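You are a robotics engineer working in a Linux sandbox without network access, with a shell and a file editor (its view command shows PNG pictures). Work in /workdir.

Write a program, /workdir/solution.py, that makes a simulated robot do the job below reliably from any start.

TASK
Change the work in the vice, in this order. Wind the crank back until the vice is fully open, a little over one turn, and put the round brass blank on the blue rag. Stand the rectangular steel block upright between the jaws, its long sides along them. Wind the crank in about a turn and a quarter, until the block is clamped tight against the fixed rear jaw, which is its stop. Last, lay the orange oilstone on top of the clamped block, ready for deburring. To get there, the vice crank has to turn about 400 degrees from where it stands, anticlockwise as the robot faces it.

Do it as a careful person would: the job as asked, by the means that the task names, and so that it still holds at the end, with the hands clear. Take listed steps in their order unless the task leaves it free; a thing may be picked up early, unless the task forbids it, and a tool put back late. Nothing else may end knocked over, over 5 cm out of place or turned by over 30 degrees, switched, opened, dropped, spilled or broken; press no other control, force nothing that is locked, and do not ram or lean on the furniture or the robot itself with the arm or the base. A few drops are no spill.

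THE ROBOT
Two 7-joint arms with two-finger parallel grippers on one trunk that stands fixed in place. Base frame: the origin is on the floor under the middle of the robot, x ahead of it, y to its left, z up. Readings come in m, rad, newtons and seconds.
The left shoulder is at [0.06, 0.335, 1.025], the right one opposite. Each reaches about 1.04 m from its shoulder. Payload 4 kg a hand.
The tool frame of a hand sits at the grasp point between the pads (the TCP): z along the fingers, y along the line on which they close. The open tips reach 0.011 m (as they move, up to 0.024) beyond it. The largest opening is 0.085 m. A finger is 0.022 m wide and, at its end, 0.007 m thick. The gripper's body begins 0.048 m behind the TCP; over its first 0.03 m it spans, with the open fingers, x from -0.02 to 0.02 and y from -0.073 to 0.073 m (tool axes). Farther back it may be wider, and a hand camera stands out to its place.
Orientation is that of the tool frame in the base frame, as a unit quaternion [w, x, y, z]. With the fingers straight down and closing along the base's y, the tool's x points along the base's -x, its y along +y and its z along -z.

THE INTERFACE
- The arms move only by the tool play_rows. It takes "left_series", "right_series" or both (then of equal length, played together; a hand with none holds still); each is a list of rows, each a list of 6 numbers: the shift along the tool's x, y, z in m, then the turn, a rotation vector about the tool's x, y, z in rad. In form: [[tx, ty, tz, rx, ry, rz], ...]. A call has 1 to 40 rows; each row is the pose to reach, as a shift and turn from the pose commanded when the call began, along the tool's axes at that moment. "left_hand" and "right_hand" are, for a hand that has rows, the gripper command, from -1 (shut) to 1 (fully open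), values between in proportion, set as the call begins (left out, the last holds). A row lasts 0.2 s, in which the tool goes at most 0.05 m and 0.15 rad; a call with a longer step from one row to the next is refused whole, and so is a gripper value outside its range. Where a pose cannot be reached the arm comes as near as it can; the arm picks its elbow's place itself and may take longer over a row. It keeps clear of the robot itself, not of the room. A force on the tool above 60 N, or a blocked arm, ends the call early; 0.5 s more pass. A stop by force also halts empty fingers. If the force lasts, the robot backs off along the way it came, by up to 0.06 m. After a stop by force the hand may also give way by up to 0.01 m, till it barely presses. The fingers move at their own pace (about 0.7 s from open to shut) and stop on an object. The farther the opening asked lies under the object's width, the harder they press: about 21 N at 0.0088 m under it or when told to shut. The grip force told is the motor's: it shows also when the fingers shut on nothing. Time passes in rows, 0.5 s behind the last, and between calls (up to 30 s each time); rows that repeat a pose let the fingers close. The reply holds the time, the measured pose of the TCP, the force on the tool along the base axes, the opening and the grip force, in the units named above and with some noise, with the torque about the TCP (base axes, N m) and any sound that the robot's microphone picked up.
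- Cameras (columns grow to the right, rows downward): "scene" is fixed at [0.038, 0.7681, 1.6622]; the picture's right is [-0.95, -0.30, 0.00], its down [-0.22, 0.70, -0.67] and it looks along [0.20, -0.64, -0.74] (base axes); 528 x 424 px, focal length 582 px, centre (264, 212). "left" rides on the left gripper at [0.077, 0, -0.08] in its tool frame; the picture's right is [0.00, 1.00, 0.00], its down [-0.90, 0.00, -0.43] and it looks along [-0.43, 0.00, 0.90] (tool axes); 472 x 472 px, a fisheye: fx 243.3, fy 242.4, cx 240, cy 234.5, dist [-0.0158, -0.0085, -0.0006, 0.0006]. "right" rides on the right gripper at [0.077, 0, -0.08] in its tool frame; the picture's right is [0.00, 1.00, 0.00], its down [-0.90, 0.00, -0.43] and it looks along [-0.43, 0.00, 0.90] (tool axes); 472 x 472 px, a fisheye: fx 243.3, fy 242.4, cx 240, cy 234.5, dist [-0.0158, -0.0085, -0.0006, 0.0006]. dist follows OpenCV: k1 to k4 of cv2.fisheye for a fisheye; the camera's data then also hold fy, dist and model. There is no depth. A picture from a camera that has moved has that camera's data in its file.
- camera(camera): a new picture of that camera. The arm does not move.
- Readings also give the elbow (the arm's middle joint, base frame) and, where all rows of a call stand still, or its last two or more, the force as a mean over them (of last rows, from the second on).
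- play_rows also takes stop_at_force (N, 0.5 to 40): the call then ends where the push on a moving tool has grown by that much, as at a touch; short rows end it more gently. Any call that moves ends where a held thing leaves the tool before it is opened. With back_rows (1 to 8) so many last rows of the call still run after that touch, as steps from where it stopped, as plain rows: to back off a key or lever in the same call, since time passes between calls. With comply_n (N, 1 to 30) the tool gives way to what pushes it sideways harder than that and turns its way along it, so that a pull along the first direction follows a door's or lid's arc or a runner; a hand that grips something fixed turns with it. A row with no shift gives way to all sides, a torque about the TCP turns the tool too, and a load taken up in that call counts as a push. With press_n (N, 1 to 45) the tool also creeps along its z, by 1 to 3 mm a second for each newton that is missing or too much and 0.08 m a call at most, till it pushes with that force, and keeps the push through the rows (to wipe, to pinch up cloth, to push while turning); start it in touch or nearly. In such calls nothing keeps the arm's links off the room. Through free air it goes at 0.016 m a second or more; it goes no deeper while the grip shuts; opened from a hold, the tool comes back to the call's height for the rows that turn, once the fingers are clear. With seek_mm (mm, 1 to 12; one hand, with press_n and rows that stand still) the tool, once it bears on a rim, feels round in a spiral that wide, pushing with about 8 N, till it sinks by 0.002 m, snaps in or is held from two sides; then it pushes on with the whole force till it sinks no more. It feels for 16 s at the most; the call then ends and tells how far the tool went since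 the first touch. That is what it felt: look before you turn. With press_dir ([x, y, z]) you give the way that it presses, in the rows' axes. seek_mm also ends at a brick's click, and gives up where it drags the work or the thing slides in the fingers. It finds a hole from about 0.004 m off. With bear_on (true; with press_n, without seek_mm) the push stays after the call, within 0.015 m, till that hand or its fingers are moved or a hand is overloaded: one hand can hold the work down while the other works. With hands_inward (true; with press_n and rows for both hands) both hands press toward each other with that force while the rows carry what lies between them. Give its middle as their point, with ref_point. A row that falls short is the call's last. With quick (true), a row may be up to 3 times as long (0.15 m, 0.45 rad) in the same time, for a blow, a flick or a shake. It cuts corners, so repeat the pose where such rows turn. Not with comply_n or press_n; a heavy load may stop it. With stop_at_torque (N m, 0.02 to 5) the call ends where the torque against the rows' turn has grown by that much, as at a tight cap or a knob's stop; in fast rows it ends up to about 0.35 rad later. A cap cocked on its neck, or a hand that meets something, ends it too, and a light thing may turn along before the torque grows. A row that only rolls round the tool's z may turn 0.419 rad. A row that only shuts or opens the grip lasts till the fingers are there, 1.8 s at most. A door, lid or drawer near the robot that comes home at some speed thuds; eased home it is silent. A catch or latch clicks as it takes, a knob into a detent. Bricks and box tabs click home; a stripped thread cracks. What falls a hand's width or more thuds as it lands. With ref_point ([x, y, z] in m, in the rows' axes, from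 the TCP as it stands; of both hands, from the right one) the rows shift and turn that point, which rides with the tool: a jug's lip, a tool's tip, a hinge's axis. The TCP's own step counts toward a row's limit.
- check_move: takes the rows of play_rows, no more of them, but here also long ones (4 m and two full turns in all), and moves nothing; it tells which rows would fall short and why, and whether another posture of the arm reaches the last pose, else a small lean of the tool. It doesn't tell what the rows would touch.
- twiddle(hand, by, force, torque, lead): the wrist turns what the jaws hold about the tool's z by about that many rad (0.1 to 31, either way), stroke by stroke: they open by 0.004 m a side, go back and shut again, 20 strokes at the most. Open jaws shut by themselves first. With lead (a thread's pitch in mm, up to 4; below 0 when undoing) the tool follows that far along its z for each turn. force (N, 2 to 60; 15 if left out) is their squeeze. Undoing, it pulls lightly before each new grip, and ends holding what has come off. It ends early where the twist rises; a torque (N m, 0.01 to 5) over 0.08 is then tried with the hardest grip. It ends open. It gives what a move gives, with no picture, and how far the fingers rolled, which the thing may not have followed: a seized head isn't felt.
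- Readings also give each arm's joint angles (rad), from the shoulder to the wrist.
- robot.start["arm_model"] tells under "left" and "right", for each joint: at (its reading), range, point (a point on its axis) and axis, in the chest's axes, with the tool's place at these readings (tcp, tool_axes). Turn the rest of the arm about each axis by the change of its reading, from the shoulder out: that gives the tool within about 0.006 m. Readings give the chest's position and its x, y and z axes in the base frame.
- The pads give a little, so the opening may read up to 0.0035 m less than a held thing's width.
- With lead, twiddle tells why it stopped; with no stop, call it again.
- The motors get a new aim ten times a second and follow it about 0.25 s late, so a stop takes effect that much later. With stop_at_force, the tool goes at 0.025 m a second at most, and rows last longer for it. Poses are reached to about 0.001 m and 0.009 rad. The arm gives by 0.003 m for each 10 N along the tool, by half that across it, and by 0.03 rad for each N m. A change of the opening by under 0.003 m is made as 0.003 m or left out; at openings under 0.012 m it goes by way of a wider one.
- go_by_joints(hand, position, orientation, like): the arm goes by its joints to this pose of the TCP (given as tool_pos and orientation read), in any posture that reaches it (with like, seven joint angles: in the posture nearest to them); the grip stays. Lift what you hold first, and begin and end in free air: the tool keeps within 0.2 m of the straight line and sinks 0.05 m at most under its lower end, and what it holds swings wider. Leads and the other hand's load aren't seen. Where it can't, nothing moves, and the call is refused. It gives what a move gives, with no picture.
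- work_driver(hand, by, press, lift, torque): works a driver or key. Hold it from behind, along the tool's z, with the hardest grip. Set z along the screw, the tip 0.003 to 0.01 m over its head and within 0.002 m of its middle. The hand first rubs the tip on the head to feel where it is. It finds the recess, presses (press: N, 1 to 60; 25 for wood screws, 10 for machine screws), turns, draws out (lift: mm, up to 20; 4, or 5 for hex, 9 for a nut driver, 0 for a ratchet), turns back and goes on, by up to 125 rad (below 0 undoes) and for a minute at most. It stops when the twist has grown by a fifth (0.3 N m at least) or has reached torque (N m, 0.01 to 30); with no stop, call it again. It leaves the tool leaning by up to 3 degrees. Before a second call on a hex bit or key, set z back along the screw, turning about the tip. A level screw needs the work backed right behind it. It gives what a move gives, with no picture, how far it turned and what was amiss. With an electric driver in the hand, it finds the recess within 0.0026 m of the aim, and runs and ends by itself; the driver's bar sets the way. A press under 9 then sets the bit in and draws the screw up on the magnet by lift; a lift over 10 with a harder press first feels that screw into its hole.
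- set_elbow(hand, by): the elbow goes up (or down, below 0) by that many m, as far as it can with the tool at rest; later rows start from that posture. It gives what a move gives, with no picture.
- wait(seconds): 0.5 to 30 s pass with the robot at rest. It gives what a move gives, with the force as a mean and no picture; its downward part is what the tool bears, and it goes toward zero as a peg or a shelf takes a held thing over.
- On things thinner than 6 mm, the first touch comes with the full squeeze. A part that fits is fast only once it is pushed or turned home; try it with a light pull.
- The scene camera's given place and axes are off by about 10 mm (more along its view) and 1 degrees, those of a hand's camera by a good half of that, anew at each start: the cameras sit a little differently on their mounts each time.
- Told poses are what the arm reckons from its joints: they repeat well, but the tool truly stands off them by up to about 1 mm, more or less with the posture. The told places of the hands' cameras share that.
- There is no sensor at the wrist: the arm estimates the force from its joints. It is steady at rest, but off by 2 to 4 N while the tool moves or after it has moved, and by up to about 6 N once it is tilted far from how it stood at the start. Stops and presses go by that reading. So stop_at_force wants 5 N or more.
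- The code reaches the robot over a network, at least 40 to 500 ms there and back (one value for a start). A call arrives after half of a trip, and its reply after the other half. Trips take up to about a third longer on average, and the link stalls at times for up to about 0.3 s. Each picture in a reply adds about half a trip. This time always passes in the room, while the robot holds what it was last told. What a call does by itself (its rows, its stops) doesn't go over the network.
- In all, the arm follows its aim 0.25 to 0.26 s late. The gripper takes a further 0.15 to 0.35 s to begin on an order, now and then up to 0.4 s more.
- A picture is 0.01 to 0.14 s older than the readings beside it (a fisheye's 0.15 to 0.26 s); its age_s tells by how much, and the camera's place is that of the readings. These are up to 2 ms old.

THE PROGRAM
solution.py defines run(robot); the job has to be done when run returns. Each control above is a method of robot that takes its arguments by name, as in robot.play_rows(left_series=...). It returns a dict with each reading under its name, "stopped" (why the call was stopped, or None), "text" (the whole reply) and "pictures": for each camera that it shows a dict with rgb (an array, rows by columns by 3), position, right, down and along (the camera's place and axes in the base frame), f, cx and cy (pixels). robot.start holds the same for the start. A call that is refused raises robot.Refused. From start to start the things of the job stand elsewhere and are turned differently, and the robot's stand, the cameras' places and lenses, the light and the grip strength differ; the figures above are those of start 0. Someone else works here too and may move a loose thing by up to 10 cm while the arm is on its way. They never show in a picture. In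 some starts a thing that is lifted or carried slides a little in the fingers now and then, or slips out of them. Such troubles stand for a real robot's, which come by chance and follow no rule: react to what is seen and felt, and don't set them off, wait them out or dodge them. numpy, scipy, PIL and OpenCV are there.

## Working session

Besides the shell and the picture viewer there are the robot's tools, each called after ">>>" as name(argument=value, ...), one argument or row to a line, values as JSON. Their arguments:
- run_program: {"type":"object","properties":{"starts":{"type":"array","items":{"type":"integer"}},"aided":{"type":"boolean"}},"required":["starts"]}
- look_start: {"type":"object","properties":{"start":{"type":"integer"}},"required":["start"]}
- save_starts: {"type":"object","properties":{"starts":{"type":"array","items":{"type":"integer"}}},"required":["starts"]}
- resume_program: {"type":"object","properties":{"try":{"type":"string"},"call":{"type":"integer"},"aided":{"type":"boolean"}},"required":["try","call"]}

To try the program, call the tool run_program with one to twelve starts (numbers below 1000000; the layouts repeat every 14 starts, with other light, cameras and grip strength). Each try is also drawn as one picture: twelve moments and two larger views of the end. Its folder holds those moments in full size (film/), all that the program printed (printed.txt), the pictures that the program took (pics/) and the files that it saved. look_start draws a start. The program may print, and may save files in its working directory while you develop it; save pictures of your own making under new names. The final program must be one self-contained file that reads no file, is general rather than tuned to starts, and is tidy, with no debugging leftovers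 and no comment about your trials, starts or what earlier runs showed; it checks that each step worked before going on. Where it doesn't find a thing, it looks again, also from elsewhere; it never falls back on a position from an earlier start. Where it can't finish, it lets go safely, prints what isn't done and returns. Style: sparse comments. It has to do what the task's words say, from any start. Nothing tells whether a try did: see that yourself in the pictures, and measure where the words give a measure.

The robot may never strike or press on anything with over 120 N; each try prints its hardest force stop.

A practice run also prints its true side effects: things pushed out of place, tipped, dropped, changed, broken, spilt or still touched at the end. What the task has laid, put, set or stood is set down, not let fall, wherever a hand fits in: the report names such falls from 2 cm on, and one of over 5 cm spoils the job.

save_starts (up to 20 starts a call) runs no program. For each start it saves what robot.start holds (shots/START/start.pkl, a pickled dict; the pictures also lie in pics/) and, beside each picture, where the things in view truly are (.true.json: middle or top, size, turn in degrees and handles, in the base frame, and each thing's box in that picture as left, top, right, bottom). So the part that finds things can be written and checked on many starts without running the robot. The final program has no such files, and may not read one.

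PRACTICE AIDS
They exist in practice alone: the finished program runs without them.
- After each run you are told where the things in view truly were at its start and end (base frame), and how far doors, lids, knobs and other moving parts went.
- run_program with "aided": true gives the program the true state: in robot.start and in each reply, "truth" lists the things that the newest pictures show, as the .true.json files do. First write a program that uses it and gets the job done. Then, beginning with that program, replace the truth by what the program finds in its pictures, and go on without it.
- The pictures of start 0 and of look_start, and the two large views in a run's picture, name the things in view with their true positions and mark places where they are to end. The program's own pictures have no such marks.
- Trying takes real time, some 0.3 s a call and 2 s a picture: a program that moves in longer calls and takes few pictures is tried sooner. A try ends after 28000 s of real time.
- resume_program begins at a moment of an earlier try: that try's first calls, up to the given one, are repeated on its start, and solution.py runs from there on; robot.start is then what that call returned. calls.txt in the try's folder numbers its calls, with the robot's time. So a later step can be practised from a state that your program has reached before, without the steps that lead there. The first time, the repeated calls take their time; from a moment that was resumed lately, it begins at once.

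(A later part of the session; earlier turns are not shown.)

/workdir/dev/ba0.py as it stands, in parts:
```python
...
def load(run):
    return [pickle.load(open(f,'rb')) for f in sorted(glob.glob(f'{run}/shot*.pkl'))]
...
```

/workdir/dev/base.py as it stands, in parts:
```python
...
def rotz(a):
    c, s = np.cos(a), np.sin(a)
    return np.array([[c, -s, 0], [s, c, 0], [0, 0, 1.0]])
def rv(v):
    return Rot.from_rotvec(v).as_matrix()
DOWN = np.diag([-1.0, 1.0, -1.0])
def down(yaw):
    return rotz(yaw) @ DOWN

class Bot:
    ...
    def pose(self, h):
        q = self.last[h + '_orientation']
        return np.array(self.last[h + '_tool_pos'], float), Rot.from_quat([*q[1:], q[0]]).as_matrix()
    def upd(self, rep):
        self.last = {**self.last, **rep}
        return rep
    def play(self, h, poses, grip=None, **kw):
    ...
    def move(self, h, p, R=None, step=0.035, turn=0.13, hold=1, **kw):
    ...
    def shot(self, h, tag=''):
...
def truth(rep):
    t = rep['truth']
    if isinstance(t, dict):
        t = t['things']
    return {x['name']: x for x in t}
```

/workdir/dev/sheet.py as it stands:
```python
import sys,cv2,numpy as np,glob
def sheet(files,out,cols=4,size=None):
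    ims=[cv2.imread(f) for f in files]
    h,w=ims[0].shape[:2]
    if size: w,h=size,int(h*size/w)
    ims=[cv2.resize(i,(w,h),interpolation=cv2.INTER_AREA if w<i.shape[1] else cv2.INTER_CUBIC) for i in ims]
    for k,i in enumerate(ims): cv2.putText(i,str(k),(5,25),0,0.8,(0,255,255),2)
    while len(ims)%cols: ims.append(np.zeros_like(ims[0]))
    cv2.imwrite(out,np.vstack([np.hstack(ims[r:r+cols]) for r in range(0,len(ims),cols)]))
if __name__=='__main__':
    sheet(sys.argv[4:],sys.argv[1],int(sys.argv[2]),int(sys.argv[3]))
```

View /workdir/dev/s.png

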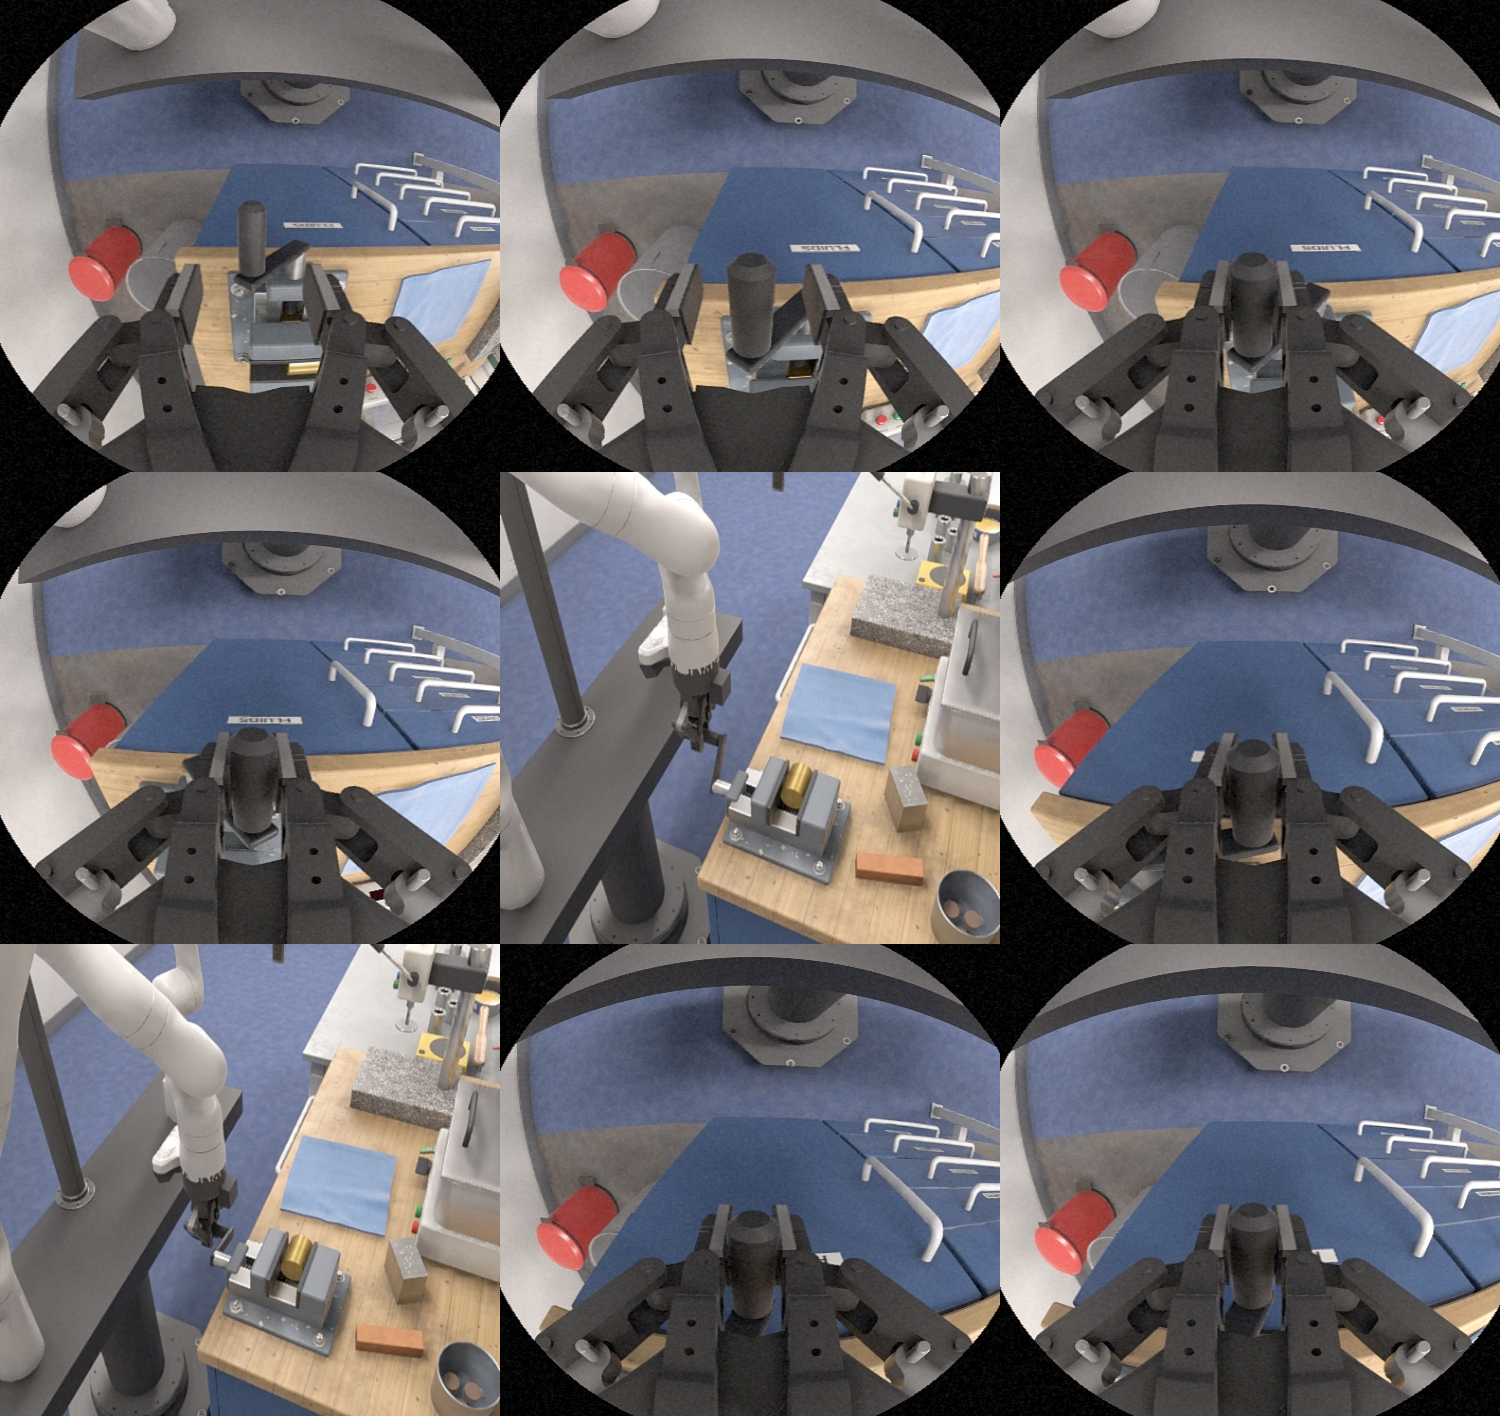

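```bash
cd /workdir && cat > dev/ex2.py <<'EOF'
def run(robot):
    b = Bot(robot)
    th = truth(robot.start)
    j = th['vice jaws']
    Rv = rotz(np.radians(j['yaw'] + 90)); o = np.array([*j['top'][:2], 0.86])
    b.move('left', [0.35, 0.25, 1.2])
    h = 'right'
    def at(deg, tilt, back=0.007):
        a = np.radians(deg)
        R = Rv @ rv([np.radians(tilt), 0, 0]) @ DOWN
        return o + Rv @ np.array([-0.178, -0.066 * np.sin(a), 0.028 + 0.066 * np.cos(a)]) - back * R[:, 2], R
    def ang():
        p, R = b.pose(h); p = Rv.T @ (p + 0.007 * R[:, 2] - o)
        return np.arctan2(-p[1], p[2] - 0.028), np.hypot(p[1], p[2] - 0.028)
    def log(tag, rep):
        t = truth(rep)
        c = t.get('vice crank', {}); bl = t.get('short brass blank', {})
        F = Rv.T @ np.array(b.last[h + '_wrist_force']); a, r = ang()
        print(tag, 'crank', c.get('now'), 'tool %.1f r %.4f' % (np.degrees(a) % 360, r), t.get('vice jaw', {}).get('now'), 'Fu %.1f Ft %.1f Fr %.1f' % (F[0], -F[1] * np.cos(a) - F[2] * np.sin(a), -F[1] * np.sin(a) + F[2] * np.cos(a)), b.last[h + '_wrist_torque'][0], b.last[h + '_finger_gap'], (rep['stopped'] or '')[:60], [l for l in rep['text'].split('\n') if 'sound' in l or 'hear' in l])
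    a = 399.6
    T = 20
    b.move(h, *at(a, T, 0.08), grip=-0.1)
    b.move(h, *at(a, T), step=0.01, hold=2)
    for d, end in ((-1, -15), (1, 500)):
        done = False
        while not done:
            b.move(h, *at(a, -d * T), hold=1)
            b.play(h, [b.cmd[h]] * 5, grip=-1)
            fine = (d < 0 and a < 45) or (d > 0 and a > 385)
            n = 10 if fine else 1
            for k in range(n):
                s = [2 * T * (k + i / 8) / n for i in (1, 2, 3, 4, 5, 6, 7, 8, 8, 8)]
                rep = b.play(h, [at(a + d * x, d * (x - T)) for x in s])
                log('%.1f' % (a + d * s[-1]), rep)
                if rep['stopped'] or np.linalg.norm(b.last[h + '_wrist_force']) > (25 if d < 0 else 40) or d * (a + d * s[-1] - end) > 0:
                    done = True
                    break
            a = a + d * s[-1]
            a += (np.degrees(ang()[0]) - a + 180) % 360 - 180
            if done:
                b.cmd[h] = b.cmd[h]
                log('ease', b.move(h, *b.pose(h), hold=2))
            rep = b.play(h, [b.cmd[h]] * 4, grip=-0.2)
            if done: log('open', rep); b.shot(h)
    log('up', b.move(h, b.cmd[h][0] - 0.1 * b.cmd[h][1][:, 2]))
    log('wait', robot.wait(seconds=10))
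EOF
cat dev/base.py dev/ex2.py > solution.py
```

```text
(no output)
```

>>> run_program(
  starts=[4],
  aided=true,
)

```text
start 4: the program crashed; ended at 218 s after 98 calls; force stops 0; side effects: vice crank is still touched; picture: runs/004_start4/film.png
truly, at the start (base frame, m): vice crank middle [0.392, -0.146, 0.907], turned to 399.6 degrees (shut 0.0, open 3312.0); short brass blank middle [0.505, -0.107, 0.925], turned 180.0 degrees; blue rag middle [0.516, 0.13, 0.863], its own corners [[0.409, 0.221, 0.863], [0.429, 0.023, 0.866], [0.625, 0.04, 0.864], [0.608, 0.236, 0.863]], 100% lying open; milled steel block middle [0.67, -0.035, 0.89], turned -60.0 degrees; vice jaws top [0.502, -0.13, 0.905], turned -90.0 degrees; oilstone middle [0.669, -0.145, 0.872], turned 15.0 degrees; vice jaw middle [0.467, -0.13, 0.922], slid to 0.0056 (shut -0.002, open 0.046); gauge lever middle [0.511, 0.376, 1.157], turned to 0.0 degrees (shut 0.0, open 70.0); gauge on button middle [0.532, 0.412, 1.093], slid to -0.0 (shut 0.0, open 0.004); gauge zero button middle [0.532, 0.448, 1.093], slid to -0.0 (shut 0.0, open 0.004); cleaner start button middle [0.672, 0.078, 0.902], slid to -0.0 (shut 0.0, open 0.004); cleaner stop button middle [0.672, 0.043, 0.902], slid to -0.0 (shut 0.0, open 0.004); gauge probe middle [0.565, 0.43, 1.055], slid to 0.0 (shut 0.0, open 0.105); cleaner timer middle [0.665, 0.188, 0.9], turned to -45.0 degrees (shut -45.0, open 45.0); cleaner power switch middle [0.667, 0.236, 0.898], turned to -22.0 degrees (shut -22.0, open 22.0); cleaner lid middle [0.784, 0.14, 1.031], turned to -0.0 degrees (shut 0.0, open 104.0)
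truly, at the end (base frame, m): vice crank middle [0.392, -0.108, 0.875], turned to 239.1 degrees (shut 0.0, open 3312.0); short brass blank middle [0.505, -0.107, 0.925], turned 180.0 degrees; blue rag middle [0.516, 0.13, 0.863], its own corners [[0.409, 0.221, 0.863], [0.429, 0.023, 0.866], [0.625, 0.04, 0.864], [0.608, 0.236, 0.863]], 100% lying open; milled steel block middle [0.67, -0.035, 0.89], turned -60.0 degrees; vice jaws top [0.502, -0.13, 0.905], turned -90.0 degrees; oilstone middle [0.669, -0.145, 0.872], turned 15.0 degrees; vice jaw middle [0.465, -0.13, 0.922], slid to 0.0033 (shut -0.002, open 0.046); gauge lever middle [0.511, 0.376, 1.157], turned to 0.0 degrees (shut 0.0, open 70.0); gauge on button middle [0.532, 0.412, 1.093], slid to -0.0 (shut 0.0, open 0.004); gauge zero button middle [0.532, 0.448, 1.093], slid to -0.0 (shut 0.0, open 0.004); gauge probe middle [0.565, 0.43, 1.055], slid to 0.0 (shut 0.0, open 0.105); cleaner stop button middle [0.672, 0.043, 0.902], slid to -0.0 (shut 0.0, open 0.004); cleaner start button middle [0.672, 0.078, 0.902], slid to -0.0 (shut 0.0, open 0.004); height gauge middle [0.59, 0.43, 1.047], turned -90.0 degrees; cabinet door middle [0.409, -0.079, 0.466], turned to 0.0 degrees (shut 0.0, open 115.0); cleaner timer middle [0.665, 0.188, 0.9], turned to -45.0 degrees (shut -45.0, open 45.0)
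truly, parts that move: vice crank turns from 0 (shut) to 3312 (open) degrees: 399.6 at the start, -0 to 399.6 on the way, 239.1 at the end; vice jaw slides from -2 (shut) to 46 (open) mm: 5.6 at the start, 0 to 5.6 on the way, 3.3 at the end; gauge lever turns from 0 (shut) to 70 (open) degrees: 0 at the start, 0 to 0 on the way, 0 at the end; gauge on button slides from 0 (shut) to 4 (open) mm: -0 at the start, -0 to -0 on the way, -0 at the end; gauge zero button slides from 0 (shut) to 4 (open) mm: -0 at the start, -0 to -0 on the way, -0 at the end; cleaner start button slides from 0 (shut) to 4 (open) mm: -0 at the start, -0 to -0 on the way, -0 at the end; cleaner stop button slides from 0 (shut) to 4 (open) mm: -0 at the start, -0 to -0 on the way, -0 at the end; gauge probe slides from 0 (shut) to 105 (open) mm: 0 at the start, 0 to 0 on the way, 0 at the end
tool 24.7 r 0.0680 0.0003 Fu 0.7 Ft -0.3 Fr -2.7 0.37 0.0195  []
17.9 crank 21.2 tool 20.9 r 0.0683 0.0003 Fu 1.0 Ft -2.1 Fr -1.8 0.08 0.0195  []
13.9 crank 17.1 tool 16.7 r 0.0680 0.0002 Fu 0.8 Ft 1.1 Fr 2.9 0.44 0.0195  []
9.9 crank 13.1 tool 12.6 r 0.0678 0.0002 Fu -0.4 Ft -1.2 Fr 1.8 0.23 0.0195  []
5.9 crank 9.0 tool 8.4 r 0.0679 0.0001 Fu 0.4 Ft 0.2 Fr 1.0 0.24 0.0195  []
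1.9 crank 5.3 tool 5.0 r 0.0680 0.0001 Fu -0.3 Ft 1.0 Fr 0.4 0.35 0.0195  []
-2.1 crank 1.2 tool 0.8 r 0.0680 0.0 Fu -0.6 Ft -0.6 Fr 0.9 0.36 0.0195  []
-6.1 crank -0.0 tool 359.7 r 0.0676 -0.0 Fu -6.6 Ft 2.9 Fr 2.1 0.2 0.0195  []
STOP None []
-4.3 crank -0.0 tool 1.1 r 0.0691 -0.0 Fu 0.6 Ft 3.3 Fr 2.5 0.53 0.0195  []
STOP None []
-8.3 crank -0.0 tool 0.5 r 0.0675 -0.0 Fu 7.4 Ft 23.0 Fr 13.5 -0.09 0.0192  []
ease crank -0.0 tool 0.5 r 0.0675 -0.0 Fu 7.3 Ft 23.0 Fr 13.7 -0.16 0.0192  []
open crank -0.0 tool 359.7 r 0.0675 -0.0 Fu -0.4 Ft -0.1 Fr -1.0 0.06 0.0339  []
STOP None ['right hand out of reach, approached as far as the arm can: row 5 (row 5: joint 1 at its end (1 is at the shoulder); short by 0.001 m and 0.07 rad)']
40.5 crank 34.3 tool 34.6 r 0.0650 0.0005 Fu -7.7 Ft -4.3 Fr -0.3 0.21 0.0192  []
74.6 crank 74.1 tool 72.6 r 0.0674 0.001 Fu -1.5 Ft -1.7 Fr 13.5 0.16 0.0192  []
112.6 crank 115.6 tool 112.0 r 0.0659 0.0016 Fu 1.6 Ft -4.1 Fr 9.1 -0.07 0.0195  []
152.0 crank 156.7 tool 153.2 r 0.0623 0.0022 Fu 0.3 Ft -6.4 Fr -0.2 0.24 0.0195  []
193.2 crank 195.3 tool 194.9 r 0.0637 0.0027 Fu 0.4 Ft -7.1 Fr -0.0 0.16 0.0195  []
234.9 crank 239.1 tool 240.7 r 0.0623 0.0033 Fu 0.1 Ft -10.6 Fr 11.9 0.28 0.0195  []
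STOP None ['right hand out of reach, approached as far as the arm can: row 6 (row 6: joint 1 at its end (1 is at the shoulder); short by 0.001 m and 0.07 rad)']
Traceback (most recent call last):
  File "solution.py", line 97, in run
    rep = b.play(h, [at(a + d * x, d * (x - T)) for x in s])
  File "solution.py", line 32, in play
    rep = self.upd(self.r.play_rows(**a))
                   ~~~~~~~~~~~~~~~~^^^^^
Refused: row 1 steps farther than a row can; nothing moved
```

```bash
cd /workdir && head -22 runs/004_start4/printed.txt | cut -c1-170; head -30 runs/004_start4/calls.txt | cut -c1-150
```

```text
359.6 crank 364.7 tool 4.8 r 0.0659 0.0051 Fu -1.6 Ft 6.2 Fr 0.7 -0.1 0.0195  []
STOP None ['right hand out of reach, approached as far as the arm can: row 8 (row 8: joint 1 at its end (1 is at the shoulder); short by 0.008 m and 0.105 rad)']
324.8 crank 335.2 tool 335.4 r 0.0664 0.0047 Fu 0.1 Ft 8.2 Fr 2.4 0.12 0.0192  []
STOP None ['right hand out of reach, approached as far as the arm can: row 6 (row 6: joint 1 at its end (1 is at the shoulder); short by 0.004 m and 0.052 rad)']
295.4 crank 308.3 tool 307.4 r 0.0649 0.0043 Fu -3.2 Ft 3.6 Fr -5.4 -0.06 0.0195  []
STOP None ['right hand out of reach, approached as far as the arm can: row 6 (row 6: joint 1 at its end (1 is at the shoulder); short by 0.008 m and 0.105 rad)']
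267.4 crank 285.0 tool 284.2 r 0.0653 0.004 Fu -1.3 Ft 0.7 Fr -7.0 0.21 0.0195  []
STOP None ['right hand out of reach, approached as far as the arm can: row 5 (row 5: joint 1 at its end (1 is at the shoulder); short by 0.004 m and 0.052 rad)']
244.2 crank 263.4 tool 262.4 r 0.0659 0.0037 Fu -3.8 Ft 1.9 Fr -7.9 -0.1 0.0195  []
STOP None ['right hand out of reach, approached as far as the arm can: row 6 (row 6: joint 1 at its end (1 is at the shoulder); short by 0.008 m and 0.14 rad)']
222.4 crank 243.3 tool 241.6 r 0.0667 0.0034 Fu -2.3 Ft 1.8 Fr -5.7 0.16 0.0195  []
STOP None ['right hand out of reach, approached as far as the arm can: row 6 (row 6: joint 1 at its end (1 is at the shoulder); short by 0.005 m and 0.087 rad)']
201.6 crank 219.1 tool 217.1 r 0.0681 0.003 Fu 0.8 Ft 2.5 Fr 2.9 -0.12 0.0195  []
STOP None ['right hand out of reach, approached as far as the arm can: row 7 (row 7: joint 1 at its end (1 is at the shoulder); short by 0.004 m and 0.07 rad)']
177.1 crank 187.4 tool 187.0 r 0.0666 0.0026 Fu 0.4 Ft 4.4 Fr 2.1 -0.18 0.0195  []
147.0 crank 148.8 tool 148.4 r 0.0645 0.0021 Fu -7.1 Ft 6.7 Fr -4.0 -0.17 0.0192  []
108.4 crank 109.1 tool 108.5 r 0.0655 0.0015 Fu 1.3 Ft 3.4 Fr -3.2 0.17 0.0195  []
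68.5 crank 70.6 tool 69.9 r 0.0662 0.001 Fu 1.1 Ft 2.7 Fr -4.3 0.22 0.0195  []
29.9 crank 35.4 tool 33.9 r 0.0675 0.0005 Fu 1.7 Ft 6.2 Fr -7.1 -0.22 0.0195  []
29.9 crank 32.8 tool 32.4 r 0.0682 0.0005 Fu 1.3 Ft 2.1 Fr -0.5 0.55 0.0195  []
25.9 crank 28.9 tool 28.6 r 0.0680 0.0004 Fu 2.3 Ft 0.7 Fr -1.1 0.47 0.0195  []
21.9 crank 25.1 tool 24.7 r 0.0680 0.0003 Fu 0.7 Ft -0.3 Fr -2.7 0.37 0.0195  []
1 1.8 s play_rows
2 4.6 s play_rows
3 7.3 s play_rows
4 8.4 s play_rows
5 10.7 s play_rows
6 13.4 s play_rows
7 16.1 s play_rows
8 18.1 s play_rows
9 20.4 s play_rows
10 22.7 s play_rows
11 24.8 s play_rows
12 26.7 s play_rows
13 29.0 s play_rows
14 30.8 s play_rows
15 33.5 s play_rows
16 35.2 s play_rows
17 37.5 s play_rows
18 39.4 s play_rows
19 41.7 s play_rows
20 43.4 s play_rows
21 45.6 s play_rows
22 47.3 s play_rows
23 49.8 s play_rows
24 51.3 s play_rows
25 53.6 s play_rows
26 55.5 s play_rows
27 57.8 s play_rows
28 59.5 s play_rows
29 61.6 s play_rows
30 63.5 s play_rows
```

```bash
cd /workdir && cat > dev/ex3.py <<'EOF'
def run(robot):
    b = Bot(robot)
    th = truth(robot.start)
    j = th['vice jaws']
    Rv = rotz(np.radians(j['yaw'] + 90)); o = np.array([*j['top'][:2], 0.86])
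    b.move('left', [0.35, 0.25, 1.2])
    h = 'right'
    LOG = []
    play = b.play
    def lp(h, poses, **kw):
        q0 = b.last[h + '_joint angles']; c0 = b.cmd[h]; t0 = b.last['clock']
        rep = play(h, poses, **kw)
        LOG.append((q0, c0, poses, b.last[h + '_joint angles'], b.last['clock'] - t0))
        print(len(poses), round(b.last['clock'] - t0, 1), b.last[h + '_joint angles'], b.last[h + '_elbow'])
        return rep
    b.play = lp
    def at(deg, tilt, back=0.007):
        a = np.radians(deg)
        R = Rv @ rv([np.radians(tilt), 0, 0]) @ DOWN
        return o + Rv @ np.array([-0.178, -0.066 * np.sin(a), 0.028 + 0.066 * np.cos(a)]) - back * R[:, 2], R
    a = 39.6
    T = 20
    b.move(h, *at(a, T, 0.08), grip=1)
    for k in range(3):
        b.move(h, *at(a, T, 0.06))
        b.move(h, *at(a - 20, 0, 0.06))
        b.move(h, *at(a - 40, -T, 0.06))
        a -= 10
    for p in ([0.5, -0.2, 1.1], [0.3, -0.3, 1.1], [0.3, -0.15, 1.1], [0.45, 0.0, 1.1], [0.6, -0.2, 1.05], [0.55, 0.1, 1.1], [0.35, 0.0, 1.1]):
        b.move(h, p, down(-0.6))
    for y in (-1.5, -2.5, -3.5, -4.5, -3, -1.5, -0.6):
        b.move(h, [0.45, -0.15, 1.1], down(y))
    b.move(h, [0.45, -0.15, 1.1], hold=20)
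    rep = b.upd(robot.go_by_joints(hand=h, position=[0.45, -0.1, 1.1], orientation=[0, 0, 1, 0], like=[0.54, 0.3, 0, 1.3, 0, 1.5, 2.6]))
    print(rep['text'])
    pickle.dump(LOG, open('log.pkl', 'wb'))
EOF
cat dev/base.py dev/ex3.py > solution.py
```

```text
(no output)
```

>>> run_program(
  starts=[4],
  aided=true,
)

```text
start 4: the program ran to its end; ended at 61 s after 27 calls; force stops 0; side effects: none; picture: runs/005_start4/film.png
truly, at the start (base frame, m): vice crank middle [0.392, -0.146, 0.907], turned to 399.6 degrees (shut 0.0, open 3312.0); short brass blank middle [0.505, -0.107, 0.925], turned 180.0 degrees; blue rag middle [0.516, 0.13, 0.863], its own corners [[0.409, 0.221, 0.863], [0.429, 0.023, 0.866], [0.625, 0.04, 0.864], [0.608, 0.236, 0.863]], 100% lying open; milled steel block middle [0.67, -0.035, 0.89], turned -60.0 degrees; vice jaws top [0.502, -0.13, 0.905], turned -90.0 degrees; oilstone middle [0.669, -0.145, 0.872], turned 15.0 degrees; vice jaw middle [0.467, -0.13, 0.922], slid to 0.0056 (shut -0.002, open 0.046); gauge lever middle [0.511, 0.376, 1.157], turned to 0.0 degrees (shut 0.0, open 70.0); gauge on button middle [0.532, 0.412, 1.093], slid to -0.0 (shut 0.0, open 0.004); gauge zero button middle [0.532, 0.448, 1.093], slid to -0.0 (shut 0.0, open 0.004); cleaner start button middle [0.672, 0.078, 0.902], slid to -0.0 (shut 0.0, open 0.004); cleaner stop button middle [0.672, 0.043, 0.902], slid to -0.0 (shut 0.0, open 0.004); gauge probe middle [0.565, 0.43, 1.055], slid to 0.0 (shut 0.0, open 0.105); cleaner timer middle [0.665, 0.188, 0.9], turned to -45.0 degrees (shut -45.0, open 45.0); cleaner power switch middle [0.667, 0.236, 0.898], turned to -22.0 degrees (shut -22.0, open 22.0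); cleaner lid middle [0.784, 0.14, 1.031], turned to -0.0 degrees (shut 0.0, open 104.0)
truly, at the end (base frame, m): vice crank middle [0.392, -0.146, 0.907], turned to 399.6 degrees (shut 0.0, open 3312.0); short brass blank middle [0.505, -0.107, 0.925], turned 180.0 degrees; blue rag middle [0.516, 0.13, 0.863], its own corners [[0.409, 0.221, 0.863], [0.429, 0.023, 0.866], [0.625, 0.04, 0.864], [0.608, 0.236, 0.863]], 100% lying open; milled steel block middle [0.67, -0.035, 0.89], turned -60.0 degrees; vice jaws top [0.502, -0.13, 0.905], turned -90.0 degrees; oilstone middle [0.669, -0.145, 0.872], turned 15.0 degrees; vice jaw middle [0.467, -0.13, 0.922], slid to 0.0056 (shut -0.002, open 0.046); gauge lever middle [0.511, 0.376, 1.157], turned to 0.0 degrees (shut 0.0, open 70.0); gauge on button middle [0.532, 0.412, 1.093], slid to -0.0 (shut 0.0, open 0.004); gauge zero button middle [0.532, 0.448, 1.093], slid to -0.0 (shut 0.0, open 0.004); gauge probe middle [0.565, 0.43, 1.055], slid to 0.0 (shut 0.0, open 0.105); cleaner stop button middle [0.672, 0.043, 0.902], slid to -0.0 (shut 0.0, open 0.004); cleaner start button middle [0.672, 0.078, 0.902], slid to -0.0 (shut 0.0, open 0.004); height gauge middle [0.59, 0.43, 1.047], turned -90.0 degrees; steel offcut middle [0.764, -0.171, 0.871], turned -90.0 degrees; scrap tin middle [0.78, -0.18, 0.89], turned -90.0 degrees
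truly, parts that move: vice crank turns from 0 (shut) to 3312 (open) degrees: 399.6 at the start, 399.6 to 399.6 on the way, 399.6 at the end; vice jaw slides from -2 (shut) to 46 (open) mm: 5.6 at the start, 5.6 to 5.6 on the way, 5.6 at the end; gauge lever turns from 0 (shut) to 70 (open) degrees: 0 at the start, 0 to 0 on the way, 0 at the end; gauge on button slides from 0 (shut) to 4 (open) mm: -0 at the start, -0 to -0 on the way, -0 at the end; gauge zero button slides from 0 (shut) to 4 (open) mm: -0 at the start, -0 to -0 on the way, -0 at the end; cleaner start button slides from 0 (shut) to 4 (open) mm: -0 at the start, -0 to -0 on the way, -0 at the end; cleaner stop button slides from 0 (shut) to 4 (open) mm: -0 at the start, -0 to -0 on the way, -0 at the end; gauge probe slides from 0 (shut) to 105 (open) mm: 0 at the start, 0 to 0 on the way, 0 at the end
988, 1.911, -0.091, 1.178, 2.648] [0.0708, -0.2841, 1.4431]
4 1.5 [1.555, 0.438, 0.946, 1.655, -0.07, 1.431, 2.539] [0.0709, -0.147, 1.404]
7 2.1 [1.429, -0.12, 1.157, 2.11, -0.272, 0.998, 3.011] [0.0629, -0.3759, 1.4428]
4 1.5 [1.501, 0.119, 0.955, 1.888, -0.099, 1.185, 2.628] [0.072, -0.275, 1.442]
4 1.5 [1.546, 0.459, 0.922, 1.634, -0.08, 1.436, 2.524] [0.0732, -0.139, 1.4]
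8 2.2 [0.906, 0.464, 1.047, 1.279, -0.4, 1.614, 2.618] [0.186, -0.183, 1.3981]
8 2.3 [1.269, -0.328, 0.805, 1.857, 0.234, 1.517, 2.042] [0.028, -0.458, 1.425]
6 1.9 [1.363, -0.059, 0.682, 1.735, 0.038, 1.456, 1.861] [0.062, -0.3518, 1.4449]
8 2.3 [1.082, 0.538, 0.747, 1.065, -0.356, 1.658, 2.101] [0.169, -0.1399, 1.384]
9 2.4 [0.564, 0.663, 0.724, 1.011, -0.421, 1.599, 2.578] [0.286, -0.1958, 1.3541]
STOP None ['right hand out of reach, approached as far as the arm can: row 8 (row 8: joint 6 at its end (1 is at the shoulder); short by 0.009 m and 0.0 rad)']
10 2.5 [0.695, 0.986, 0.59, 0.101, -0.555, 2.07, 1.916] [0.335, -0.1089, 1.254]
8 2.6 [1.299, 0.328, 0.665, 1.346, -0.202, 1.532, 1.885] [0.104, -0.1979, 1.4219]
8 2.3 [1.065, 0.351, 0.939, 1.382, -0.281, 1.548, 1.489] [0.139, -0.203, 1.418]
9 2.5 [1.19, 0.426, 1.196, 1.388, -0.394, 1.587, 0.602] [0.1351, -0.1669, 1.4058]
9 2.5 [1.278, 0.546, 1.475, 1.396, -0.55, 1.665, -0.237] [0.1351, -0.1191, 1.3808]
9 2.5 [1.271, 0.714, 1.728, 1.391, -0.733, 1.812, -1.065] [0.1549, -0.0659, 1.3388]
13 3.2 [1.232, 0.478, 1.321, 1.386, -0.466, 1.625, 0.171] [0.136, -0.145, 1.395]
13 3.3 [1.063, 0.349, 0.937, 1.382, -0.283, 1.546, 1.491] [0.1391, -0.2039, 1.418]
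8 2.3 [0.937, 0.309, 0.726, 1.381, -0.208, 1.524, 2.313] [0.144, -0.228, 1.424]
21 4.9 [0.937, 0.311, 0.726, 1.381, -0.208, 1.525, 2.311] [0.1441, -0.227, 1.4238]
clock: 61.3
left_tool_pos: [0.3495, 0.2496, 1.2002]
left_orientation: [0.0, 0.0, 1.0, 0.0]
left_wrist_force: [0.7, 0.6, 0.8]
left_wrist_torque: [-0.07, -0.08, 0.01]
left_finger_gap: 0.0851
left_grip_force: 0.0
left_joint angles: [0.429, -0.021, 0.157, 1.386, 0.003, 1.777, 2.871]
left_elbow: [0.055, 0.338, 1.445]
right_tool_pos: [0.4497, -0.0998, 1.1]
right_orientation: [0.002, 0.003, 1.0, 0.0]
right_wrist_force: [-1.2, -0.1, -2.0]
right_wrist_torque: [-0.08, -0.37, 0.02]
right_finger_gap: 0.0851
right_grip_force: 0.1
right_joint angles: [0.513, 0.333, -0.028, 1.278, 0.01, 1.525, 2.597]
right_elbow: [0.1829, -0.2669, 1.4221]
chest position: [0.0002, -0.0001, 1.0248]
chest axes: [[1.0, 0.0, 0.0], [0.0, 1.0, 0.0], [0.0, 0.0, 1.0]]
```

```bash
cd /workdir && head -8 runs/005_start4/printed.txt | cut -c1-170; cat > dev/kin0.py <<'EOF'
import pickle,numpy as np,sys
from scipy.spatial.transform import Rotation as Rot
st=pickle.load(open('/workdir/shots/4/start.pkl','rb'))
def rv(v): return Rot.from_rotvec(v).as_matrix()
class Arm:
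    def __init__(s,m,c):
        s.q0=np.array(m['at']);s.pt=np.array(m['point'])+c;s.ax=np.array(m['axis']);s.ax/=np.linalg.norm(s.ax,axis=1)[:,None];s.tcp=np.array(m['tcp'])+c;s.R=np.array(m['tool_axes']).T;s.lim=np.array(m['range'])
    def fk(s,q):
        R=np.eye(3);t=np.zeros(3);P=[];A=[]
        for i in range(7):
            P.append(R@s.pt[i]+t);A.append(R@s.ax[i]);r=rv(s.ax[i]*(q[i]-s.q0[i]));t=t+R@(s.pt[i]-r@s.pt[i]);R=R@r
        p=R@s.tcp+t;P=np.array(P);A=np.array(A)
        return p,R@s.R,np.vstack([np.cross(A,p-P).T,A.T])
a=Arm(st['arm_model']['right'],np.array(st['chest position']))
LOG=pickle.load(open('/workdir/runs/005_start4/log.pkl','rb'))
for q0,c0,poses,q1,dt in LOG:
    q=np.array(q0)
    for p,R in poses:
        for it in range(8):
            pp,RR,J=a.fk(q);e=np.r_[p-pp,Rot.from_matrix(R@RR.T).as_rotvec()]
            dq=J.T@np.linalg.solve(J@J.T+1e-4*np.eye(6),e);q=q+dq*min(1,0.1/abs(dq).max())
    print(np.round(q,2),np.round(np.array(q1)-q,2),np.round(a.fk(q1)[0]-poses[-1][0],4))
EOF
python3 dev/kin0.py
```

```text
7 2.8 [1.279, -0.141, 1.087, 2.096, -0.251, 1.061, 3.068] [0.0529, -0.3839, 1.4422]
2 1.1 [1.484, -0.136, 1.274, 2.142, -0.255, 0.988, 3.072] [0.0651, -0.382, 1.4419]
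4 1.5 [1.529, 0.079, 1.016, 1.937, -0.07, 1.159, 2.653] [0.07, -0.2919, 1.444]
4 1.5 [1.571, 0.417, 0.972, 1.684, -0.056, 1.415, 2.55] [0.0678, -0.154, 1.407]
7 2.1 [1.461, -0.143, 1.204, 2.128, -0.244, 0.988, 3.014] [0.0631, -0.3849, 1.4421]
4 1.4 [1.511, 0.099, 0.988, 1.911, -0.091, 1.178, 2.648] [0.0708, -0.2841, 1.4431]
4 1.5 [1.555, 0.438, 0.946, 1.655, -0.07, 1.431, 2.539] [0.0709, -0.147, 1.404]
7 2.1 [1.429, -0.12, 1.157, 2.11, -0.272, 0.998, 3.011] [0.0629, -0.3759, 1.4428]
[ 0.15 -0.04  0.06  2.07 -0.39  1.11  3.23] [ 1.13 -0.1   1.03  0.02  0.14 -0.05 -0.16] [-0.0003 -0.0002 -0.    ]
[ 1.3  -0.09  1.13  2.14 -0.31  1.    3.14] [ 0.18 -0.05  0.14  0.    0.06 -0.01 -0.07] [-0.0013  0.0003 -0.0005]
[ 1.53  0.08  1.02  1.93 -0.08  1.17  2.67] [-0.   -0.   -0.01  0.    0.01 -0.01 -0.01] [ 0.      0.0007 -0.0007]
[ 1.56  0.42  0.96  1.68 -0.05  1.42  2.55] [ 0.01 -0.    0.01  0.   -0.   -0.    0.  ] [-0.0002  0.0006 -0.    ]
[ 1.43 -0.13  1.19  2.12 -0.26  1.    3.04] [ 0.03 -0.02  0.01  0.    0.02 -0.01 -0.03] [-0.001   0.0007 -0.0005]
[ 1.52  0.1   1.    1.91 -0.09  1.18  2.65] [-0.01 -0.   -0.02  0.    0.   -0.   -0.  ] [-0.0004  0.0002 -0.0006]
[ 1.55  0.43  0.93  1.65 -0.06  1.43  2.53] [ 0.01  0.    0.01  0.   -0.01  0.    0.01] [-0.0005  0.0003 -0.0004]
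[ 1.41 -0.12  1.14  2.11 -0.27  1.01  3.02] [ 0.02 -0.    0.01  0.    0.   -0.01 -0.  ] [ 0.0007  0.001  -0.0003]
[ 1.51  0.12  0.97  1.89 -0.11  1.19  2.64] [-0.01 -0.   -0.02 -0.    0.01 -0.   -0.01] [0.0002 0.0006 0.0001]
[ 1.53  0.45  0.91  1.63 -0.07  1.44  2.52] [ 0.01  0.01  0.02  0.   -0.01 -0.    0.01] [-0.001   0.0001 -0.0011]
[ 0.91  0.46  1.05  1.28 -0.4   1.61  2.62] [-0. -0. -0. -0. -0.  0.  0.] [-0.0001  0.0004  0.0002]
[ 1.32 -0.34  0.83  1.86  0.25  1.52  2.01] [-0.05  0.02 -0.02  0.   -0.02 -0.01  0.03] [ 0.0001  0.0001 -0.0001]
[ 1.37 -0.06  0.69  1.73  0.04  1.46  1.86] [-0.01  0.   -0.01  0.   -0.   -0.    0.01] [-0.0009  0.0003 -0.0013]
[ 1.08  0.54  0.74  1.06 -0.35  1.66  2.1 ] [ 0.    0.    0.01  0.   -0.   -0.    0.01] [-0.     -0.0001 -0.0003]
[ 0.57  0.67  0.74  1.01 -0.43  1.6   2.58] [-0.   -0.   -0.01 -0.    0.01 -0.   -0.  ] [-0.0002  0.0006  0.0006]
[ 0.71  1.03  0.68 -0.01 -0.68  2.12  1.82] [-0.02 -0.04 -0.09  0.11  0.12 -0.05  0.09] [ 0.0064 -0.041  -0.0075]
[ 1.33  0.34  0.71  1.34 -0.22  1.54  1.9 ] [-0.03 -0.01 -0.05  0.    0.02 -0.01 -0.02] [-0.0002 -0.0007 -0.0002]
[ 1.05  0.35  0.92  1.38 -0.28  1.55  1.49] [ 0.01  0.    0.02  0.   -0.01  0.    0.  ] [-0.0008 -0.     -0.0004]
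[ 1.18  0.42  1.19  1.38 -0.39  1.59  0.6 ] [ 0.01  0.    0.01  0.01 -0.   -0.   -0.  ] [-0.0003 -0.0004 -0.0011]
[ 1.27  0.55  1.47  1.39 -0.55  1.68 -0.24] [ 0.01 -0.01  0.01  0.01  0.   -0.01  0.  ] [-0.0011  0.0003 -0.0003]
[ 1.27  0.71  1.73  1.39 -0.73  1.81 -1.06] [ 0.   -0.    0.    0.01 -0.    0.   -0.  ] [-0.0009  0.0002 -0.0007]
[ 1.23  0.48  1.33  1.38 -0.47  1.63  0.18] [-0.   -0.   -0.01  0.    0.   -0.   -0.01] [-0.0008  0.0009 -0.0005]
[ 1.06  0.35  0.93  1.38 -0.28  1.55  1.49] [ 0.01 -0.    0.01  0.   -0.   -0.    0.  ] [-0.0003  0.0004  0.0002]
[ 0.94  0.32  0.74  1.37 -0.21  1.53  2.32] [-0.01 -0.01 -0.01  0.01  0.   -0.01 -0.01] [-0.0009  0.0005 -0.0001]
[ 0.93  0.31  0.73  1.37 -0.21  1.53  2.32] [ 0.   -0.    0.    0.01 -0.   -0.   -0.01] [-0.0011  0.0005 -0.0008]
```

```bash
cd /workdir && cat > dev/ex4.py <<'EOF'
def run(robot):
    b = Bot(robot)
    th = truth(robot.start)
    j = th['vice jaws']
    Rv = rotz(np.radians(j['yaw'] + 90)); o = np.array([*j['top'][:2], 0.86])
    b.move('left', [0.25, 0.45, 1.2], down(-0.5))
    h = 'right'
    for u, v, z, yaw, pitch in [(0.0, 0.0, 0.22, 0, 0), (0.1, 0.0, 0.22, 0, 0), (0.18, 0.0, 0.22, 0, 0), (0.18, -0.08, 0.22, 0, 0), (0.18, 0.07, 0.23, 0, 0), (0.25, -0.02, 0.2, 0, -0.2),
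                                (0.15, 0.0, 0.25, -0.8, 0), (0.15, 0.0, 0.25, 0.8, 0),
                                (0.12, 0.0, 0.30, 0, -0.7), (0.12, -0.12, 0.33, 0.3, -0.8), (0.12, 0.1, 0.33, -0.3, -0.8), (0.1, 0.05, 0.42, 0, -1.0), (0.1, -0.08, 0.42, 0.2, -1.0), (0.1, -0.15, 0.33, -0.9, -0.6)]:
        b.move(h, o + Rv @ [u, v, z], Rv @ rotz(yaw) @ rv([0, pitch, 0]) @ DOWN, hold=2)
        b.shot(h)
    print(b.last[h + '_joint angles'])
EOF
cat dev/base.py dev/ex4.py > solution.py
```

```text
(no output)
```

>>> run_program(
  starts=[3],
  aided=true,
)

```text
start 3: the program ran to its end; ended at 37 s after 29 calls; force stops 0; side effects: none; picture: runs/006_start3/film.png
truly, at the start (base frame, m): vice crank middle [0.316, -0.027, 0.907], turned to 399.6 degrees (shut 0.0, open 3312.0); short brass blank middle [0.423, -0.079, 0.925], turned 135.0 degrees; blue rag middle [0.598, 0.081, 0.863], its own corners [[0.587, 0.221, 0.863], [0.461, 0.066, 0.866], [0.612, -0.059, 0.864], [0.738, 0.091, 0.863]], 100% lying open; milled steel block middle [0.611, -0.229, 0.89], turned -106.0 degrees; vice jaws top [0.404, -0.093, 0.905], turned -135.0 degrees; oilstone middle [0.654, -0.408, 0.872], turned 60.0 degrees; vice jaw middle [0.38, -0.069, 0.922], slid to 0.0056 (shut -0.002, open 0.046); cleaner stop button middle [0.647, -0.091, 0.902], slid to -0.0 (shut 0.0, open 0.004); cleaner start button middle [0.671, -0.066, 0.902], slid to -0.0 (shut 0.0, open 0.004); gauge lever middle [0.768, 0.259, 1.157], turned to 0.0 degrees (shut 0.0, open 70.0)
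truly, at the end (base frame, m): vice crank middle [0.316, -0.027, 0.907], turned to 399.6 degrees (shut 0.0, open 3312.0); short brass blank middle [0.423, -0.079, 0.925], turned 135.0 degrees; blue rag middle [0.598, 0.081, 0.863], its own corners [[0.587, 0.221, 0.863], [0.461, 0.066, 0.866], [0.612, -0.059, 0.864], [0.738, 0.091, 0.863]], 100% lying open; milled steel block middle [0.611, -0.229, 0.89], turned -106.0 degrees; vice jaws top [0.404, -0.093, 0.905], turned -135.0 degrees; oilstone middle [0.654, -0.408, 0.872], turned 60.0 degrees; vice jaw middle [0.38, -0.069, 0.922], slid to 0.0056 (shut -0.002, open 0.046); scrap tin middle [0.566, -0.325, 0.89], turned -135.0 degrees; steel offcut middle [0.561, -0.308, 0.871], turned -135.0 degrees; steel offcut middle [0.553, -0.338, 0.868], turned -135.0 degrees; steel offcut middle [0.583, -0.33, 0.869], turned -135.0 degrees; cleaner stop button middle [0.647, -0.091, 0.902], slid to -0.0 (shut 0.0, open 0.004)
truly, parts that move: vice crank turns from 0 (shut) to 3312 (open) degrees: 399.6 at the start, 399.6 to 399.6 on the way, 399.6 at the end; vice jaw slides from -2 (shut) to 46 (open) mm: 5.6 at the start, 5.6 to 5.6 on the way, 5.6 at the end; cleaner stop button slides from 0 (shut) to 4 (open) mm: -0 at the start, -0 to -0 on the way, -0 at the end; cleaner start button slides from 0 (shut) to 4 (open) mm: -0 at the start, -0 to -0 on the way, -0 at the end; gauge lever turns from 0 (shut) to 70 (open) degrees: 0 at the start, 0 to 0 on the way, 0 at the end; cleaner lid turns from 0 (shut) to 104 (open) degrees: -0 at the start, -0 to -0 on the way, -0 at the end; cleaner timer turns from -45 (shut) to 45 (open) degrees: -45 at the start, -45 to -45 on the way, -45 at the end; cleaner power switch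 turns from -22 (shut) to 22 (open) degrees: -22 at the start, -22 to -22 on the way, -22 at the end
STOP None ['left hand out of reach, approached as far as the arm can: row 12 (row 12: joint 6, 7 at its end (1 is at the shoulder); short by 0.022 m and 0.035 rad)']
[1.339, 0.286, 1.021, 1.351, 0.312, 1.883, 1.208]
```

```bash
cd /workdir && python3 dev/sheet.py dev/s.png 4 472 $(ls runs/006_start3/pics/*_right.png | tail -n +2 | sed -n '1p;3,7p;9,14p'); cd dev;  python3 ba1.py ../runs/006_start3 | tail -9
```

```text
0 [ 7.6500e-03  5.4000e-03  8.1700e-03 -7.9400e-03 -2.1000e-04 -4.8400e-03
 -1.0836e+00 -1.9700e-03  0.0000e+00] 0.20450374685311767 3040 3802
1575 0.8602799950454224 0.0015734438149006612 1285
1 [ 7.93000e-03  5.71000e-03  8.27000e-03 -8.83000e-03  6.90000e-04
 -4.47000e-03 -1.41704e+00 -2.43000e-03  0.00000e+00] 0.19917268199680918 3041 3802
1582 0.8592887843377733 0.0016254394538071015 1296
None [ 7.81000e-03  5.57000e-03  8.23000e-03 -8.45000e-03  3.00000e-04
 -4.63000e-03 -1.27398e+00 -2.22000e-03  5.74390e-01] 0.1989099021410868 3041 3801
1577 0.8597123021012099 0.0016136657915941045 1296
```

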